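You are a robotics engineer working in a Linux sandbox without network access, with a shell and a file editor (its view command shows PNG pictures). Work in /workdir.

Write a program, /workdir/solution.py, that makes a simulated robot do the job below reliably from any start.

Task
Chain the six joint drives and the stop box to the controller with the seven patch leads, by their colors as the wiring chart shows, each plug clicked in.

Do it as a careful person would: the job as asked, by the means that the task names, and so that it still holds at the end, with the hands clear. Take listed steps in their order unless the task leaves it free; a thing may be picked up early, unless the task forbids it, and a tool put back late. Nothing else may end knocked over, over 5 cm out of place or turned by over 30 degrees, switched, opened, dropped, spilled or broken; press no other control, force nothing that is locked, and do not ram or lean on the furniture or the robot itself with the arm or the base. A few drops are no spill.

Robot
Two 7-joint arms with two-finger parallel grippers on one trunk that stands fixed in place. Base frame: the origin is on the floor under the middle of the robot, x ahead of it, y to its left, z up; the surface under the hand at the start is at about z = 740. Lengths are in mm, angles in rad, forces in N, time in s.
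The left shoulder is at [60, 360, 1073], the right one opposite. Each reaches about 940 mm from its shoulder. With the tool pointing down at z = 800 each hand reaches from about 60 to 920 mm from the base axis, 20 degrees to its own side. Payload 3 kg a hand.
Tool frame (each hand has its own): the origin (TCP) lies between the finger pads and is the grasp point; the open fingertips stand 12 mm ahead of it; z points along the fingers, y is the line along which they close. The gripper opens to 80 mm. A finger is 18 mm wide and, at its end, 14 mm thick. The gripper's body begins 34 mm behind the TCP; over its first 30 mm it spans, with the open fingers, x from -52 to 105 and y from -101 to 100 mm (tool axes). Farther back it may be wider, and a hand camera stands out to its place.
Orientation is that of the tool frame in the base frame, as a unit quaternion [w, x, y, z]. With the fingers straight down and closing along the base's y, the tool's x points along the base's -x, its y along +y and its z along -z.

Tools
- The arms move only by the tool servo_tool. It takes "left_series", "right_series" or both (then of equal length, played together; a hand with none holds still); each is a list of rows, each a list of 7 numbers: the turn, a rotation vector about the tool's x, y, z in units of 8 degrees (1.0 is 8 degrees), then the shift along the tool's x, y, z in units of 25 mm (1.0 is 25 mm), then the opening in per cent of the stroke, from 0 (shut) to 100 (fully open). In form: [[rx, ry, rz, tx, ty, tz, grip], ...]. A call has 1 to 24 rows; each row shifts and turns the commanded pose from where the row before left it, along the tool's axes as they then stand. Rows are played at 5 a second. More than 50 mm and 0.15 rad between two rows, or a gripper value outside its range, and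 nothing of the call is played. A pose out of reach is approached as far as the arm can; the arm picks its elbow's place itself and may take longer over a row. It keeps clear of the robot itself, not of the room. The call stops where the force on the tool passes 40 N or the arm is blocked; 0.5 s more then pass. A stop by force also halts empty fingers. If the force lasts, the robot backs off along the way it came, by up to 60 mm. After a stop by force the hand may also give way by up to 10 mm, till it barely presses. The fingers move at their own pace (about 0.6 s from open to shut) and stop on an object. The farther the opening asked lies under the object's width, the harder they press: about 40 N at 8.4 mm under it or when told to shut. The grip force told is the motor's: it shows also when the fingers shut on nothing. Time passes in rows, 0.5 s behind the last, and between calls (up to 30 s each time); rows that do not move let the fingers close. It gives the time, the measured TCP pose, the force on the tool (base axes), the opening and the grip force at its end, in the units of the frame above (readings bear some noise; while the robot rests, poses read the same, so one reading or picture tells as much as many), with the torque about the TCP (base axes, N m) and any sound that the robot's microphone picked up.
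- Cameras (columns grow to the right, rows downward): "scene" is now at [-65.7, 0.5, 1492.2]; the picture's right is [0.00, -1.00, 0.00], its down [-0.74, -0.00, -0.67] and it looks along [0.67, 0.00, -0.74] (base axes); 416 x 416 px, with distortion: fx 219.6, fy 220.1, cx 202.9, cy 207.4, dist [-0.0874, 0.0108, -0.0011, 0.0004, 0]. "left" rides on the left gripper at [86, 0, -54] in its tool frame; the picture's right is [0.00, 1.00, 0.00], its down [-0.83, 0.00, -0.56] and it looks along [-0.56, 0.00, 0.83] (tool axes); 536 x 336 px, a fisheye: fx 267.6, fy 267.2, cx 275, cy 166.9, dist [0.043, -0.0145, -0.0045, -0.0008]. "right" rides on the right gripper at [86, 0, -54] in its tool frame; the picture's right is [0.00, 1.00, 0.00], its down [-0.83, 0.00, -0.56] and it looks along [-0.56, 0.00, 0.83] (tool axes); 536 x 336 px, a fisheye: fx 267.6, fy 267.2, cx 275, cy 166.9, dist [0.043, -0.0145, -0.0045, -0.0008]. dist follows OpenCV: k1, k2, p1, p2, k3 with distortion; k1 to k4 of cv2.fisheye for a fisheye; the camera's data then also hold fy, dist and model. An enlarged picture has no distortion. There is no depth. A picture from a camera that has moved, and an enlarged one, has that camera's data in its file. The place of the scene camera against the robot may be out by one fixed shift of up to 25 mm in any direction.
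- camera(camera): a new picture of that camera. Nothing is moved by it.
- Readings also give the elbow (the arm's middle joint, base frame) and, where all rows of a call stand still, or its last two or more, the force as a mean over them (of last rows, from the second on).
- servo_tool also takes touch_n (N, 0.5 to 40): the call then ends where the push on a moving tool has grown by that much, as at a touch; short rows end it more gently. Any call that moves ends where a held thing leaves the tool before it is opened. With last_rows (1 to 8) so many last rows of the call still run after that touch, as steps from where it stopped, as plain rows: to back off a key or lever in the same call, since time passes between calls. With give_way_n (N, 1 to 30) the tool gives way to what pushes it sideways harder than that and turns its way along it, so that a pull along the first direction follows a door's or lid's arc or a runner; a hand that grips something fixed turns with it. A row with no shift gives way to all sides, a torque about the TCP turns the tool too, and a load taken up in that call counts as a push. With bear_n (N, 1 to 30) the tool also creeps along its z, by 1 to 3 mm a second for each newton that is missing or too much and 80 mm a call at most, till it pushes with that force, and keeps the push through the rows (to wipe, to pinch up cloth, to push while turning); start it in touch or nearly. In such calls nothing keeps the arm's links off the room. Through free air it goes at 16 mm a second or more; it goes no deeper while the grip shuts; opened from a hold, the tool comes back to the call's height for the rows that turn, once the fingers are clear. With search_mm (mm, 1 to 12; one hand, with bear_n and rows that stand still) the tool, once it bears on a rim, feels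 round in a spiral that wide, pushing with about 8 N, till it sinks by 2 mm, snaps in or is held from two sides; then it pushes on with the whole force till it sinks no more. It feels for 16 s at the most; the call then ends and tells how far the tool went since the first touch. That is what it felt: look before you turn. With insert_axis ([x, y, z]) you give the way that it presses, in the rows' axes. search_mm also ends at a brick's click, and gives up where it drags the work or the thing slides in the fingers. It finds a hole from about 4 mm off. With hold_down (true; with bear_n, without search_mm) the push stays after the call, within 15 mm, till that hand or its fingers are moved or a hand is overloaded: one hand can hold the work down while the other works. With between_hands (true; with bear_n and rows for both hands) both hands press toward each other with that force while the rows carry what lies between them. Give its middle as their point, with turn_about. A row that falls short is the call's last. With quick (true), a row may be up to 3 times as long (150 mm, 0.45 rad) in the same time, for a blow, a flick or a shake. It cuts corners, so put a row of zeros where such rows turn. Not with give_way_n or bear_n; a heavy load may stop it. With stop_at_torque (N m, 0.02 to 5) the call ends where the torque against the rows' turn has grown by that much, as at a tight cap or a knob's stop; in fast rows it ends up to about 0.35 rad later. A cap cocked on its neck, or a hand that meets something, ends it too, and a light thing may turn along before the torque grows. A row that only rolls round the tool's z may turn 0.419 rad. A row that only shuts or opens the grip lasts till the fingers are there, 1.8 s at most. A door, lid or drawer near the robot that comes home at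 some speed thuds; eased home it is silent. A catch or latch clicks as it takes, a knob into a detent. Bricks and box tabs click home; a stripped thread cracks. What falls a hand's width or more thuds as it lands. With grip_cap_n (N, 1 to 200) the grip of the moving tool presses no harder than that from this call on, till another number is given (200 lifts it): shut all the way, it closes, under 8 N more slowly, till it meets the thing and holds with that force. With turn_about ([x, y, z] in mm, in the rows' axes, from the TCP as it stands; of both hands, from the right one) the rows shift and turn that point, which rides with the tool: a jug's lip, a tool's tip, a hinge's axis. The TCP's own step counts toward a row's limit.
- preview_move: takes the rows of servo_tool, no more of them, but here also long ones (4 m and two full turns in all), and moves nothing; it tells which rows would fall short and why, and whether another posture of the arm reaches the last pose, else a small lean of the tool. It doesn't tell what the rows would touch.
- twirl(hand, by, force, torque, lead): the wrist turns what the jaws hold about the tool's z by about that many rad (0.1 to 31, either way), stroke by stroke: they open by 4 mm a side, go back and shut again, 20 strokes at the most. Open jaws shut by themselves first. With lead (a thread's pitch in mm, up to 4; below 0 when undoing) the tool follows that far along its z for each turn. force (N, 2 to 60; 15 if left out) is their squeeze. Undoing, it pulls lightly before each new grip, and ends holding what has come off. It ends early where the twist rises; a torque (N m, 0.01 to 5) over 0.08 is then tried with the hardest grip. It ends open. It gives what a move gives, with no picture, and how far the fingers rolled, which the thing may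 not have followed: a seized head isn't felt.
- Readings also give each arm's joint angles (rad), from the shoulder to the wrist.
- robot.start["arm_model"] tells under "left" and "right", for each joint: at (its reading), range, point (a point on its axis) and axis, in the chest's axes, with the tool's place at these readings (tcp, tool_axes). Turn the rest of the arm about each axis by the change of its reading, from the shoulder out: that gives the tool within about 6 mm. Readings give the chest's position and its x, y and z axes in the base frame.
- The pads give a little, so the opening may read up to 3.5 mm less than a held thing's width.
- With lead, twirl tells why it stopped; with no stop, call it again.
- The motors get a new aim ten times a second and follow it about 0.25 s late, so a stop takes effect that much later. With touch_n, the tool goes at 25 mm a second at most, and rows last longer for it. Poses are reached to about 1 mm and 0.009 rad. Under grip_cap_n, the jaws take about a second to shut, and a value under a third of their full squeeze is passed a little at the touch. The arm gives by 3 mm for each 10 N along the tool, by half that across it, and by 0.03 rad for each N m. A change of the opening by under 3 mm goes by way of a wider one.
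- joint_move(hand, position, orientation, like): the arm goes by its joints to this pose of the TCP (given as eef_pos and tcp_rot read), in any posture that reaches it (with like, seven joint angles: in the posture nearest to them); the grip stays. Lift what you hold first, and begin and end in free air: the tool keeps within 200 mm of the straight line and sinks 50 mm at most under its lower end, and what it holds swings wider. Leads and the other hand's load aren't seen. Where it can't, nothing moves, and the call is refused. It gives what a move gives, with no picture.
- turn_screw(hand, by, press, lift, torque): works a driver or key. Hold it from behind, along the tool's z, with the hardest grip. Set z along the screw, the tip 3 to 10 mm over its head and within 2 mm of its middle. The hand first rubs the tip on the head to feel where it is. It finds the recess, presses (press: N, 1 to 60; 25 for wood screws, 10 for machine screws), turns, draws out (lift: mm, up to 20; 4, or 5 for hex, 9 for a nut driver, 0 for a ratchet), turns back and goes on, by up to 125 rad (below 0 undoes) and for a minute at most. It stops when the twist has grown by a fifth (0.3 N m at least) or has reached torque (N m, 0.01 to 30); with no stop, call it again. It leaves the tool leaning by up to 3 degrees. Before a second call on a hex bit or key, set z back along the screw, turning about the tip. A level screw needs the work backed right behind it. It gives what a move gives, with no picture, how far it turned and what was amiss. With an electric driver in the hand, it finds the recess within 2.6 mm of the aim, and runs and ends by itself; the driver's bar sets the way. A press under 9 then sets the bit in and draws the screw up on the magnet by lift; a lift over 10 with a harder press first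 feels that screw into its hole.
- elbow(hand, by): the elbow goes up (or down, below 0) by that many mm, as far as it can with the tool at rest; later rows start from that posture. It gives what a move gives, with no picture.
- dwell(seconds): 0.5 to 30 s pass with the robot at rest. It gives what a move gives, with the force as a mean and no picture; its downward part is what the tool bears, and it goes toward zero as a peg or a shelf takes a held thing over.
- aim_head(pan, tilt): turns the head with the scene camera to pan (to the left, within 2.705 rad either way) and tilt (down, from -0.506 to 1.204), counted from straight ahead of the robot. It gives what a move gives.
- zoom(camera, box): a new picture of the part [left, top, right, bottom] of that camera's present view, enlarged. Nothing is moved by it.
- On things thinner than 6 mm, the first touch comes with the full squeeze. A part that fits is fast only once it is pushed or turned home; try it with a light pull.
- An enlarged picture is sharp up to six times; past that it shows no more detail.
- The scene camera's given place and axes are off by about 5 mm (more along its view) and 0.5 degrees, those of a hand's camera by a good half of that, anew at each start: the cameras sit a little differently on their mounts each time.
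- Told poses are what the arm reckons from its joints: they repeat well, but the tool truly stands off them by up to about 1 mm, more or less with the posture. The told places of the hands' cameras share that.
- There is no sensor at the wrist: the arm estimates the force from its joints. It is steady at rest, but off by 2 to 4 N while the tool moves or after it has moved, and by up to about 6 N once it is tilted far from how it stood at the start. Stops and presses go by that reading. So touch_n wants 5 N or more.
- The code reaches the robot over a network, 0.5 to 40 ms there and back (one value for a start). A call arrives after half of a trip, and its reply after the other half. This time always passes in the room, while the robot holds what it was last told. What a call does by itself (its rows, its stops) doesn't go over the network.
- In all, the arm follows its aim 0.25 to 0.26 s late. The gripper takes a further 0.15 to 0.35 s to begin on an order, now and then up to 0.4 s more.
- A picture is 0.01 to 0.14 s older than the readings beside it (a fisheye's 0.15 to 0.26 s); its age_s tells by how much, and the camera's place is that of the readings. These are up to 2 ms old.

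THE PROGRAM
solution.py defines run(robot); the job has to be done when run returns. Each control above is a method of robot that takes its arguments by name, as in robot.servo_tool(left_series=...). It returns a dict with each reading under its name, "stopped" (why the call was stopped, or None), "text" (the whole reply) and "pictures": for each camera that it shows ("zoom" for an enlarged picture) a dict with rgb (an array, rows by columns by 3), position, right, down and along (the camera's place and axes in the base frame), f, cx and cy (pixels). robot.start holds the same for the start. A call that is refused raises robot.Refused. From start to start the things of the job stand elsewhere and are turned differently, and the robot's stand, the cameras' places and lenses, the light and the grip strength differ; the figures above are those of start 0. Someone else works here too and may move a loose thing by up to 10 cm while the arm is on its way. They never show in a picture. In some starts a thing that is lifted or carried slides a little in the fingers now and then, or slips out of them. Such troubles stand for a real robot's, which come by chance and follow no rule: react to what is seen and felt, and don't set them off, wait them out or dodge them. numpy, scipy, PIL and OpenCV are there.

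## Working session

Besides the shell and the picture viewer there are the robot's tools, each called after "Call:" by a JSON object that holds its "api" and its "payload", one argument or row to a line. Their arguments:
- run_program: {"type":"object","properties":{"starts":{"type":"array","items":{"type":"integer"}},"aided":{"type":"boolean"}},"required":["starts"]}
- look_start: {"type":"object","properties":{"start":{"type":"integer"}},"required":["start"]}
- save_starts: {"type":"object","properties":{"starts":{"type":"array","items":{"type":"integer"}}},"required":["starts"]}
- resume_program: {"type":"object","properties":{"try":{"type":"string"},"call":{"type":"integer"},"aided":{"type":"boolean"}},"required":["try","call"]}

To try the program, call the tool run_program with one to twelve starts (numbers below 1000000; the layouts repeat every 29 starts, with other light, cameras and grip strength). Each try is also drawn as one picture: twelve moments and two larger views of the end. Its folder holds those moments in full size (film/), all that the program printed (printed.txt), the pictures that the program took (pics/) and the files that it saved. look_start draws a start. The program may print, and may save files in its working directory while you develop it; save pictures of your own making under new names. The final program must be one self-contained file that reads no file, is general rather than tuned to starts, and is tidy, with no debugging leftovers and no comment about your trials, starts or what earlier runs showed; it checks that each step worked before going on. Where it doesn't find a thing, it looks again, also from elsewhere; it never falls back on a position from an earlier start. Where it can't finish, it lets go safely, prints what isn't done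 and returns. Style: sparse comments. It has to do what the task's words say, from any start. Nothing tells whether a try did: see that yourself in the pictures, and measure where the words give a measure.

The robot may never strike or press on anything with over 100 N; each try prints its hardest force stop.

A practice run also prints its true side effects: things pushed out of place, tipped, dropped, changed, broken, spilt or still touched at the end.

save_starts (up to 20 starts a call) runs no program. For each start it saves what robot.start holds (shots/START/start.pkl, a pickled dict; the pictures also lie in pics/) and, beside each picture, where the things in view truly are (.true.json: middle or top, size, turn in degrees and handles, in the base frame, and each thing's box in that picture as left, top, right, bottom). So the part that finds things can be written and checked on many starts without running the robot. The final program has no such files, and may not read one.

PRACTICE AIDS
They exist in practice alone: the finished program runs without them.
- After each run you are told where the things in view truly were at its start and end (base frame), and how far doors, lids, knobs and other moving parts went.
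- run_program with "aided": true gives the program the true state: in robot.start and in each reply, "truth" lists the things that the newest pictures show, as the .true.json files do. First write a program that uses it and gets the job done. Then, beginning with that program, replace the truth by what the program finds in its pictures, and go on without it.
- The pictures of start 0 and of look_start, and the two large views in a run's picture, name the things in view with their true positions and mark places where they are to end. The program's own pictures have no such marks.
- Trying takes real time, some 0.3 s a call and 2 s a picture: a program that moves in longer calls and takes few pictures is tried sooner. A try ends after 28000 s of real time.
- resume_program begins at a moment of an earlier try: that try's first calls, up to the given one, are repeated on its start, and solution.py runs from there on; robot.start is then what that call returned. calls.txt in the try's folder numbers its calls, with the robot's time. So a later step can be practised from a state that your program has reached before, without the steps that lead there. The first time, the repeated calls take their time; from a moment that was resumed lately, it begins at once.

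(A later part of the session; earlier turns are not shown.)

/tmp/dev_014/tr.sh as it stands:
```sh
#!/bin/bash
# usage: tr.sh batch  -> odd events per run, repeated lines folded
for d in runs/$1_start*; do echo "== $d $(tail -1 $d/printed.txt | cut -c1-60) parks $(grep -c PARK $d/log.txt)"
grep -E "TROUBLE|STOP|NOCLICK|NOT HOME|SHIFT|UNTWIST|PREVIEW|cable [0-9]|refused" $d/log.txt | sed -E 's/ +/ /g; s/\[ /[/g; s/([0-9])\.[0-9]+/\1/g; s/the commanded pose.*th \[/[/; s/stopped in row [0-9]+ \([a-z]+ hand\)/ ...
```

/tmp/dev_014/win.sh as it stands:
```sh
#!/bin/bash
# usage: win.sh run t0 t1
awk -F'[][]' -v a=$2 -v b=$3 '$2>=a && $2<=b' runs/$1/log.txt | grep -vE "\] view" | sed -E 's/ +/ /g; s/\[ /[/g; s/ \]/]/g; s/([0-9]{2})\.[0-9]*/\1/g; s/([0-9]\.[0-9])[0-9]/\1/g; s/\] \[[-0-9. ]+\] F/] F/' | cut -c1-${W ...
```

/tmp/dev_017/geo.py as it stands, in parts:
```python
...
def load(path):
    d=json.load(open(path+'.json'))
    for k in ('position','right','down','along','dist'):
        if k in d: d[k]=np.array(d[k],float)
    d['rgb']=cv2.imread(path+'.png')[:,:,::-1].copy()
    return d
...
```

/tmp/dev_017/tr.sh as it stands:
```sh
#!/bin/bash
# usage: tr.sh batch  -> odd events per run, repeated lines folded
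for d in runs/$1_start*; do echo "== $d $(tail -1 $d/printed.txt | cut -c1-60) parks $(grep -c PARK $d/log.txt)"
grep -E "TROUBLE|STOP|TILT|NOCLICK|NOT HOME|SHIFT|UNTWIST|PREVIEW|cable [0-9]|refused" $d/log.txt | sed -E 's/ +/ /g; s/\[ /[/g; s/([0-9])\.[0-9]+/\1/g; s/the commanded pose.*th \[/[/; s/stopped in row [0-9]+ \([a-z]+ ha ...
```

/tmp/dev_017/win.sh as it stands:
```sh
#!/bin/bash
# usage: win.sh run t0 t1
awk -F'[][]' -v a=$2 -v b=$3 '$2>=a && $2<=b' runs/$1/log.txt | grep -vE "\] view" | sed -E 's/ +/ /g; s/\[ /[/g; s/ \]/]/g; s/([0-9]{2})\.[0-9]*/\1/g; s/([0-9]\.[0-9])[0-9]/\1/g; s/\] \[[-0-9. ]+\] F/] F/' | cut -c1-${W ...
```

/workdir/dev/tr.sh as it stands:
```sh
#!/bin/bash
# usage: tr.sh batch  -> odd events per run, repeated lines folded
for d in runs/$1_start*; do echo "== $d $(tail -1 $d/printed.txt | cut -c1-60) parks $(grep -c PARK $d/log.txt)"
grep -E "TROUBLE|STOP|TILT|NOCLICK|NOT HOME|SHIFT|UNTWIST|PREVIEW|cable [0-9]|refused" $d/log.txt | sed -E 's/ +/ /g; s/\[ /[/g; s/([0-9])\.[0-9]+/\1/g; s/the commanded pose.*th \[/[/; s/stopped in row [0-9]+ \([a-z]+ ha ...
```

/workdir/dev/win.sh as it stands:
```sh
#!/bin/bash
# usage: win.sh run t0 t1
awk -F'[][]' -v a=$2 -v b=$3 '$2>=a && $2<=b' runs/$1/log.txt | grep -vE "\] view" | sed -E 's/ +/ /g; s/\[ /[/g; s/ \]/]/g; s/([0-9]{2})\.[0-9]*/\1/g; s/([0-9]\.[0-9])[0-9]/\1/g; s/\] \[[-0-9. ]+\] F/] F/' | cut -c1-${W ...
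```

```bash
cd /workdir; N=14 W=120 dev/tr.sh 018 | grep -v "TILT [0-3]"; cat > dev/ends.py <<'E'
import sys,glob
from PIL import Image, ImageDraw
ds=sorted(glob.glob(f'/workdir/runs/{sys.argv[1]}_start*'))
W,H=426,150
out=Image.new('RGB',(W*3,H*((len(ds)+2)//3)))
for i,d in enumerate(ds):
    f=sorted(glob.glob(d+'/film/*'))
    im=Image.open(d+'/film.png').convert('RGB').crop((215,752,400,817)).resize((W,H),Image.LANCZOS)
    ImageDraw.Draw(im).text((2,2),d.split('_')[-1],fill=(255,0,0))
    out.paste(im,(i%3*W,i//3*H))
out.save('/tmp/a.png')
E
ls runs/018_start297/film; python3 dev/ends.py 018
```

```text
== runs/018_start291 All seven leads are clicked in. parks 3
[32] PARK blue left [-204 -110 -45. ] 164 cable 14
== runs/018_start293 All seven leads are clicked in. parks 4
== runs/018_start294 All seven leads are clicked in. parks 2
== runs/018_start295 All seven leads are clicked in. parks 4
[552] held [-2 0 14] lean 52 room 6 TILT 4
== runs/018_start297 All seven leads are clicked in. parks 8
[56] PARK blue right [-173 -426 -45. ] -177 cable 14
[111] left STOP : the force on the tool changed by as much as was asked; [510 -54 766] [0 -1 -3. ] w 15 
[466] PREVIEW right hand would fall short: row 2, 3, 4, 5, 6 (row 2: joint 5, 6 at its end (1 is at the shoulder); short
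[467] swing refused it found no way there; nothing moved
[468] TROUBLE the right hand did not arrive (out of reach)
[468] PREVIEW right hand would fall short: row 2, 3 (row 2: joint 5, 6 at its end (1 is at the shoulder); short by 52 mm
[469] swing refused it found no way there; nothing moved
[488] TROUBLE the fingers have no room at the yellow plug
[510] TROUBLE the right hand did not arrive (out of reach)
[613] TROUBLE the fingers have no room at the yellow plug
[650] TROUBLE the right hand did not arrive (out of reach)
[677] PARK yellow right [-360 -519 -45. ] -19 cable 14
== runs/018_start302 All seven leads are clicked in. parks 3
[513] held [-0 -0 15 ] lean 47 room 8 TILT 4
== runs/018_start303 All seven leads are clicked in. parks 3
== runs/018_start305 All seven leads are clicked in. parks 3
== runs/018_start306 All seven leads are clicked in. parks 3
[288] TROUBLE the plug sits badly in the fingers
[404] right STOP : the held thing left the tool; the commanded pose is now the measured one [678 -111 805] [1 2 -2] w 0 
[404] TROUBLE the right hand did not arrive (: the held thing left the tool; the commanded pose is now the measured one)
[423] SHIFT 9 plug [-18 -35 -42 ] 22 cable 20
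[549] PARK yellow left [-285 -220 -45. ] -16 cable 14
== runs/018_start307 All seven leads are clicked in. parks 4
[411] right STOP : the held thing left the tool; the commanded pose is now the measured one [554 16. 885] [0 0 0] w 0 
[411] TROUBLE the right hand did not arrive (: the held thing left the tool; the commanded pose is now the measured one)
[492] right STOP : the held thing left the tool; the commanded pose is now the measured one [558 19 875] [1 1. 0] w 0 
[492] TROUBLE the right hand did not arrive (: the held thing left the tool; the commanded pose is now the measured one)
== runs/018_start309 All seven leads are clicked in. parks 4
[520] TROUBLE the plug sits badly in the fingers
== runs/018_start310 All seven leads are clicked in. parks 4
00_0s.png
01_33s.png
02_56s.png
03_92s.png
04_131s.png
05_189s.png
06_241s.png
07_339s.png
08_467s.png
09_614s.png
10_683s.png
11_776s.png
```

View /tmp/a.png

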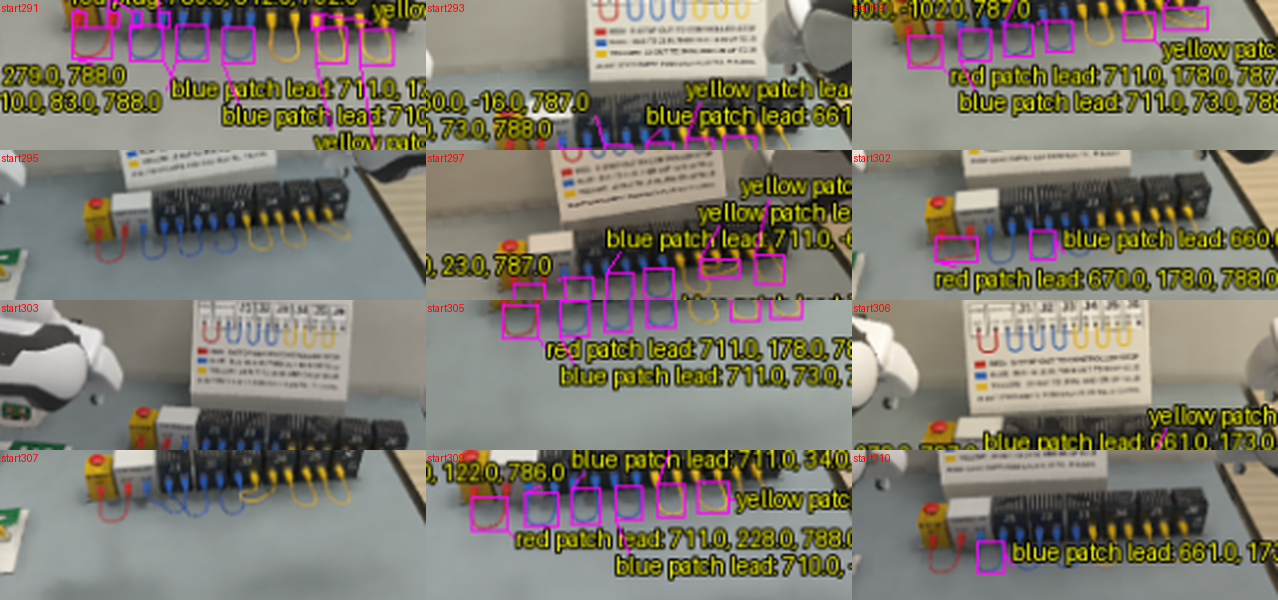

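```bash
cd /workdir; grep -E "survey|PARK|LEAD|  to " runs/018_start297/log.txt | sed -E 's/ +/ /g' | cut -c1-150; W=150 dev/win.sh 018_start297 452 515; W=150 dev/win.sh 018_start297 604 655
```

```text
[ 32.7] survey 8 b2(-142,-73,3) y2(-53,-95,1) y2(-121,-242,18) r2(-58,-338,21) b2(-118,-380,-2) y2(-85,-504,17) b2(-69,-617,18) over: [('blue', 'yello
[ 32.7] PARK blue left [-142. -72.51 -45. ] 3.11 0.00
[ 44.5] to [-185. -76.39 -45. ]
[ 56.2] survey 11 y2(-53,-95,1) b2(-184,-77,2) y2(-122,-242,17) r2(-58,-337,22) b2(-118,-379,-2) y2(-85,-504,17) b2(-69,-617,18) over: [('blue', 'red'
[ 56.2] PARK blue right [-173.18 -426.53 -45. ] -177.70 cable 14.70
[ 73.0] to [-215. -437.8 -45. ]
[ 91.6] survey 13 y2(-53,-96,0) b2(-185,-77,2) y2(-122,-242,17) r2(-59,-338,22) b2(-222,-366,17) y2(-85,-504,16) b2(-69,-617,18) over: []
[ 91.6] PARK yellow left [-52.96 -96.42 -45. ] 0.18 4.00
[ 105.9] to [-275. -215.5 -45. ]
[ 122.3] survey 16 b2(-185,-77,2) y2?(-274,-209,10) y2(-122,-242,17) r2(-58,-338,21) b2(-222,-366,17) y2(-85,-504,16) b2(-69,-617,18) over: []
[ 122.3] LEAD 0 red left [ -58.26 -337.81 -45. ] 21.31
[ 178.6] survey 22 b2(-185,-76,2) y2?(-275,-209,9) y2(-122,-242,18) b2(-222,-366,17) y2(-85,-504,16) b2(-69,-617,18) over: []
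[ 178.6] PARK yellow right [-121.74 -241.63 -45. ] 17.54 0.00
[ 193.8] to [-245. -507.17 -45. ]
[ 213.2] survey 25 b2(-185,-77,2) y2?(-274,-210,9) b2(-222,-366,17) y2(-245,-509,1) y2(-85,-504,16) b2(-69,-617,18) over: []
[ 213.2] LEAD 1 blue left [-184.6 -77.02 -45. ] 2.01
[ 271.2] survey 31 y2?(-274,-209,10) b2(-222,-366,17) y2(-245,-509,1) y2(-85,-504,16) b2(-69,-617,18) over: []
[ 271.2] LEAD 2 blue right [ -68.69 -617.06 -45. ] 18.35
[ 331.2] survey 37 y2?(-274,-210,9) b2(-222,-366,17) y2(-245,-509,1) y2(-85,-504,16) over: []
[ 331.2] LEAD 3 blue right [-221.77 -365.91 -45. ] 16.93
[ 388.0] survey 43 y2?(-274,-209,10) y2(-244,-509,1) y2(-85,-504,16) over: []
[ 388.0] LEAD 4 yellow right [ -84.74 -504.35 -45. ] 16.32
[ 449.6] survey 49 y2?(-274,-210,9) y2(-244,-509,1) over: []
[ 449.6] LEAD 5 yellow right [-244.45 -508.99 -45. ] 1.20
[ 482.0] survey 52 y2?(-275,-209,9) y2(-296,-499,-29) over: []
[ 482.0] LEAD 5 yellow right [-296.38 -498.51 -45. ] -29.29
[ 501.8] survey 55 y2?(-274,-210,10) y2(-296,-498,-28) over: []
[ 501.8] LEAD 5 yellow right [-296.44 -498.11 -45. ] -27.85
[ 519.6] survey 57 y2?(-274,-209,10) y2(-296,-498,-29) over: []
[ 519.6] PARK yellow left [-273.83 -209.18 -45. ] 9.53 29.00
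[ 534.5] to [-185. -210.39 -45. ]
[ 549.2] survey 60 y2(-184,-210,-1) y2(-296,-498,-29) over: []
[ 549.2] LEAD 5 yellow right [-183.56 -210.45 -45. ] -1.44
[ 607.2] survey 66 y2(-297,-497,-28) over: []
[ 607.2] LEAD 6 yellow right [-297.36 -497.38 -45. ] -28.42
[ 624.9] survey 69 y2(-296,-498,-30) over: []
[ 624.9] LEAD 6 yellow right [-296.15 -498.46 -45. ] -29.82
[ 639.7] survey 72 y2(-296,-498,-28) over: []
[ 639.7] PARK yellow right [-316.56 -540.55 -45. ] -26.03 0.00
[ 659.1] survey 74 y2(-295,-498,-29) over: []
[ 659.1] PARK yellow right [-315.54 -540.33 -45. ] -26.34 12.00
[ 677.9] survey 76 y2(-296,-498,-29) over: []
[ 677.9] PARK yellow right [-360.35 -519.48 -45. ] -19.60 cable 14.54
[ 689.7] to [-185. -544.2 -45. ]
[ 704.2] survey 78 y2(-180,-503,-4) over: []
[ 704.2] LEAD 6 yellow right [-180.03 -503.01 -45. ] -3.72
[452] right swing [472 -361 951] 0.7 [0.3 -0.3 -0.4 2.8 -0.5 0.1 -2.7] None
[455] right at [471 -361 861] err [-0.3 -0.2 0.4] F [-2.9 -0.6 1.0] w 34 j [0.1 0.1 -0.3 2.6 -1.8 -0.1 -1.5] 
[455] fit 50 q 1.0 world [550 -345 745] ypr [2.5 -3.5 1.2]
[455] grip plan 0.0 [546 -345 756] 34 cable False yaw 2.6 lean 22 room 2.5
[457] right at [546 -345 778] err [-0.8 -1.3 -0.3] F [-0.6 -1.7 1.9] w 34 j [-0.2 0.5 0.1 2.2 -2.1 -0.0 -1.2] 
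[458] right at [546 -345 756] err [-0.9 -1.5 -0.5] F [-0.8 -1.8 1.3] w 34 j [-0.3 0.5 0.2 2.2 -2.2 0.0 -1.1] 
[460] right opening 0 w 15 F [-0.7 -1.5 0.8] None
[462] right at [546 -345 951] err [0.8 0.1 -0.3] F [-2.4 0.6 -1.2] w 15 j [0.9 0.3 -1.1 2.1 -2.3 -0.5 -0.7] 
[465] left swing [541 499 1130] 1.7 [0.1 -0.3 -0.4 2.4 -0.3 0.7 -2.6] None
[466] left at [540 500 1130] err [-0.8 0.7 -0.2] F [0.5 -1.1 -1.2] w 80 j [0.1 -0.4 -0.4 2.4 -0.3 0.7 -2.6] 
[466] PREVIEW right hand would fall short: row 2, 3, 4, 5, 6 (row 2: joint 5, 6 at its end (1 is at the shoulder); short by 37 mm and 0.05 rad; anothe
[467] right at [546 -345 991] err [0.5 0.2 -23] F [-0.3 -2. -0.4] w 15 j [0.6 0.2 -0.7 2.0 -2.7 -0.5 -0.3] 
[467] swing refused it found no way there; nothing moved
[468] right at [731 -301 951] err [-166 -39 12] F [-1.3 -1.7 0.] w 15 j [0.4 0.2 -0.5 1.9 -2.8 -0.5 -0.2] 
[468] TROUBLE the right hand did not arrive (out of reach)
[468] PREVIEW right hand would fall short: row 2, 3 (row 2: joint 5, 6 at its end (1 is at the shoulder); short by 52 mm and 0.05 rad; another posture
[469] right at [565 -341 991] err [-0.2 -0.1 -25] F [-1.6 -1. -0.8] w 15 j [0.4 0.2 -0.5 1.9 -2.8 -0.5 -0.2] 
[469] swing refused it found no way there; nothing moved
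[470] right at [624 -344 819] err [-50 2.7 144] F [-1.5 -0.6 -0.1] w 15 j [0.4 0.3 -0.5 1.9 -2.8 -0.5 -0.2] 
[471] right opening 28 w 28 F [-1.1 -0.7 0.1] None
[472] right at [559 -341 1023] err [11 -0.4 -54] F [-1. -0.8 0.4] w 28 j [0.4 0.2 -0.5 1.9 -2.8 -0.5 -0.2] 
[476] right swing [573 -297 1126] 0.9 [0.1 -0.3 -0.0 2.3 -0.0 0.6 -2.9] None
[479] right at [573 -297 1126] err [0.1 0.4 -0.0] F [-0.9 -0.9 0.7] w 80 j [0.1 -0.3 -0.0 2.3 -0.1 0.6 -2.9] 
[480] left swing [573 111 1126] 1.9 [0.4 -0.1 0.0 2.1 -0.2 0.7 -2.4] None
[482] left at [573 112 1126] err [-0.0 0.8 0.6] F [0.1 -2.1 0.3] w 80 j [0.4 -0.1 0.0 2.1 -0.2 0.7 -2.5] 
[482] survey 52 y2?(-275,-209,9) y2(-296,-499,-29) over: []
[482] LEAD 5 yellow right [-296 -498 -45] -29
[485] right swing [410 -350 951] 0.9 [0.3 -0.5 -0.5 3.0 -0.8 0.3 -2.5] None
[488] right at [410 -350 861] err [-0.0 0.3 7.2] F [-1.2 -2. 0.4] w 33 j [0. -0. -0.2 2.7 -2.2 -0.1 -1.1] 
[488] fit 53 q 0.9 world [497 -336 744] ypr [-28 -4.1 5.0]
[488] TROUBLE the fingers have no room at the yellow plug
[489] left swing [473 22 1126] 0.9 [0.4 -0.2 0.2 2.2 -0.2 0.8 -2.2] None
[491] left at [473 22 1126] err [-0.0 -0.1 -0.0] F [0.7 -2.8 -0.2] w 80 j [0.4 -0.2 0.2 2.2 -0.2 0.8 -2.2] 
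[494] right at [410 -350 951] err [0.2 -1.4 6.7] F [-1.8 -0.7 -0.5] w 33 j [-1.1 -0.3 0.9 2.6 -2.3 -0.5 -0.9] 
[498] right swing [473 -388 1127] 1.0 [0.1 -0.6 -0.1 2.6 -0.1 0.7 -3.1] None
[501] right at [473 -387 1126] err [0.3 1.2 0.0] F [-0.0 -1.1 0.4] w 79 j [0.1 -0.6 -0.1 2.6 -0.1 0.7 -3.1] 
[501] survey 55 y2?(-274,-210,10) y2(-296,-498,-28) over: []
[501] LEAD 5 yellow right [-296 -498 -45] -27
[504] left swing [539 500 1130] 1.1 [0.1 -0.4 -0.4 2.4 -0.3 0.7 -2.6] None
[505] left at [540 500 1130] err [0.3 -1. 0.1] F [1.1 -1.6 -3.3] w 80 j [0.1 -0.4 -0.4 2.4 -0.3 0.7 -2.6] 
[507] right swing [410 -349 951] 1.6 [0.3 -0.5 -0.5 3.0 -0.8 0.3 -2.5] None
[510] right at [410 -349 861] err [0.1 -0.4 17] F [-0.8 -0.8 1.6] w 34 j [-0.0 -0.0 -0.2 2.8 -1.8 -0.1 -1.5] 
[510] TROUBLE the right hand did not arrive (out of reach)
[512] right at [410 -350 951] err [-0.2 1.4 -0.4] F [-0.8 -1.8 -0.9] w 34 j [0.5 -0.6 -0.8 3. -1.0 0.4 -2.4] 
[514] right swing [593 -387 1127] 0.5 [0.3 -0.2 -0.3 2.3 -0.1 0.6 -3.1] None
[604] left swing [523 68 1127] 1.3 [0.4 -0.1 0.1 2.2 -0.2 0.7 -2.3] None
[607] left at [523 67 1126] err [-0.0 -0.7 0.1] F [0.6 -2.0 -0.9] w 80 j [0.4 -0.1 0.1 2.2 -0.2 0.7 -2.3] 
[607] survey 66 y2(-297,-497,-28) over: []
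[607] LEAD 6 yellow right [-297 -497 -45] -28
[610] right swing [409 -348 951] 1.4 [0.3 -0.5 -0.6 3.0 -0.8 0.3 -2.5] None
[613] right at [409 -349 861] err [0.0 -0.8 1.3] F [-2. -1.5 1.3] w 34 j [-0.0 0.0 -0.1 2.6 -2.4 -0.1 -0.8] 
[613] fit 67 q 0.9 world [497 -336 746] ypr [-27 -2.2 5.3]
[613] TROUBLE the fingers have no room at the yellow plug
[614] left swing [573 112 1127] 0.6 [0.4 -0.1 0.0 2.1 -0.2 0.7 -2.5] None
[616] left at [573 112 1126] err [0.1 0. -0.8] F [0.2 -2.3 -0.8] w 80 j [0.4 -0.1 0.0 2.1 -0.2 0.7 -2.5] 
[618] right at [409 -349 951] err [0.0 -0.6 0.5] F [-1.9 -0.4 -1.] w 34 j [-1.0 -0.3 0.8 2.6 -2.3 -0.4 -0.8] 
[622] right swing [573 -297 1126] 0.5 [0.1 -0.3 -0.0 2.3 -0.0 0.6 -2.9] None
[624] right at [573 -297 1126] err [0.1 0.1 -0.0] F [-0.7 -1.1 1.3] w 80 j [0.1 -0.3 -0.0 2.3 -0.0 0.6 -2.9] 
[624] survey 69 y2(-296,-498,-30) over: []
[624] LEAD 6 yellow right [-296 -498 -45] -29
[627] right swing [410 -349 951] 0.5 [0.3 -0.5 -0.5 3.0 -0.8 0.3 -2.5] None
[630] right at [410 -350 861] err [-0.0 -0.7 0.7] F [-1.5 -1.1 0.2] w 33 j [-0.0 0.0 -0.1 2.6 -2.5 -0.1 -0.7] 
[630] fit 70 q 0.9 world [498 -336 746] ypr [-27 -1.9 5.3]
[630] TROUBLE the fingers have no room at the yellow plug
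[632] left swing [473 23 1127] 1.4 [0.4 -0.2 0.2 2.2 -0.2 0.8 -2.2] None
[633] left at [473 22 1126] err [-0.2 -0.2 -0.8] F [0.5 -0.4 0.5] w 80 j [0.4 -0.2 0.2 2.2 -0.2 0.8 -2.2] 
[635] right at [410 -350 951] err [-0.2 0.2 0.2] F [-1.3 -1. -0.6] w 33 j [0.3 -0.5 -0.5 3.0 -0.8 0.3 -2.5] 
[637] right swing [473 -387 1126] 1.0 [0.1 -0.6 -0.1 2.6 -0.1 0.7 -3.1] None
[639] right at [473 -387 1126] err [0.6 -0.0 -0.1] F [-1.8 -0.8 -0.4] w 80 j [0.1 -0.6 -0.1 2.6 -0.1 0.7 -3.1] 
[639] survey 72 y2(-296,-498,-28) over: []
[639] PARK yellow right [-316 -540 -45] -26 0.0
[643] left swing [540 499 1129] 1.4 [0.1 -0.4 -0.4 2.4 -0.3 0.7 -2.6] None
[645] left at [540 500 1130] err [-0.1 0.3 0.] F [0.4 -0.8 -0.4] w 80 j [0.1 -0.4 -0.4 2.4 -0.3 0.7 -2.6] 
[647] right swing [403 -363 952] 0.8 [0.4 -0.6 -0.7 3.0 -1.0 0.3 -2.4] None
[650] right at [403 -363 861] err [0.1 -0.1 8.7] F [-2.3 -1.4 0.9] w 33 j [0.4 -0.0 -0.7 2.7 -2.2 -0.1 -1.1] 
[650] TROUBLE the right hand did not arrive (out of reach)
[651] right at [404 -364 951] err [-0.2 1. -0.7] F [-0.8 -0.4 0.4] w 33 j [0.4 -0.6 -0.7 3.0 -1.0 0.3 -2.4] 
[653] right swing [594 -387 1127] 1.1 [0.3 -0.2 -0.3 2.3 -0.1 0.6 -3.1] None
```

```bash
cd /workdir; cat dev/x_flip.py; python3 - <<'E'
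import pickle,glob,numpy as np
np.set_printoptions(precision=3,suppress=True)
f=glob.glob('/workdir/shots/*/start.pkl')[0]
s=pickle.load(open(f,'rb'))
for n in ('left','right'):
    m=s['arm_model'][n]; print(n,{k:np.array(v).round(3).tolist() for k,v in m.items() if k in('range','at')})
E
ls dev/jl.py && sed -n 1,40p dev/jl.py
```

```text
import re,glob,sys,numpy as np,collections
cnt=collections.Counter()
for f in sorted(glob.glob(f'runs/{sys.argv[1]}_start*/log.txt')):
    last={}
    for l in open(f):
        m=re.match(r'\[ *([\d.]+)\] (left|right) (at|untwist|swing) \[([^\]]*)\].*\[([^\]]*)\] *(\S*)\s*$',l)
        if not m: continue
        p=np.array(m[4].split(),float); j=np.array(m[5].split(),float)
        if len(j)!=7: continue
        a=m[2]
        bad=abs(j[0])>1.7
        if a in last and bad and not last[a][2]:
            q=last[a][0]
            kind=('post' if q[2]>1040 else 'carry' if q[2]>930 else 'low')+'->'+('post' if p[2]>1040 else 'carry' if p[2]>930 else 'low')
            cnt[kind]+=1
            if p[2]<1040: print(f[5:16],m[1],a,kind,q.round(),last[a][1][:3].round(1),p.round(),j[:3].round(1))
        last[a]=(p,j,bad)
print(cnt)
left {'at': [0.199, -0.027, 0.103, 2.105, 0.003, 1.064, 0.3], 'range': [[-2.862, 2.862], [-1.728, 1.728], [-2.862, 2.862], [0.105, 3.037], [-2.862, 2.862], [-0.576, 3.124], [-3.648, 2.077]]}
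right {'at': [0.166, -0.151, 0.102, 2.287, 0.018, 1.005, 0.256], 'range': [[-2.862, 2.862], [-1.728, 1.728], [-2.862, 2.862], [0.105, 3.037], [-2.862, 2.862], [-0.576, 3.124], [-3.648, 2.077]]}
dev/jl.py
import sys,re
for l in open(sys.argv[1]+'/log.txt'):
    m=re.match(r'\[\s*([\d.]+)\] '+sys.argv[2]+r' at \[(.*?)\].* j \[(.*?)\]',l)
    if m and float(sys.argv[3])<=float(m.group(1))<=float(sys.argv[4]):
        print(m.group(1),' '.join('%.0f'%float(v) for v in m.group(2).split()),'|',' '.join('%.1f'%float(v) for v in m.group(3).split()))
```

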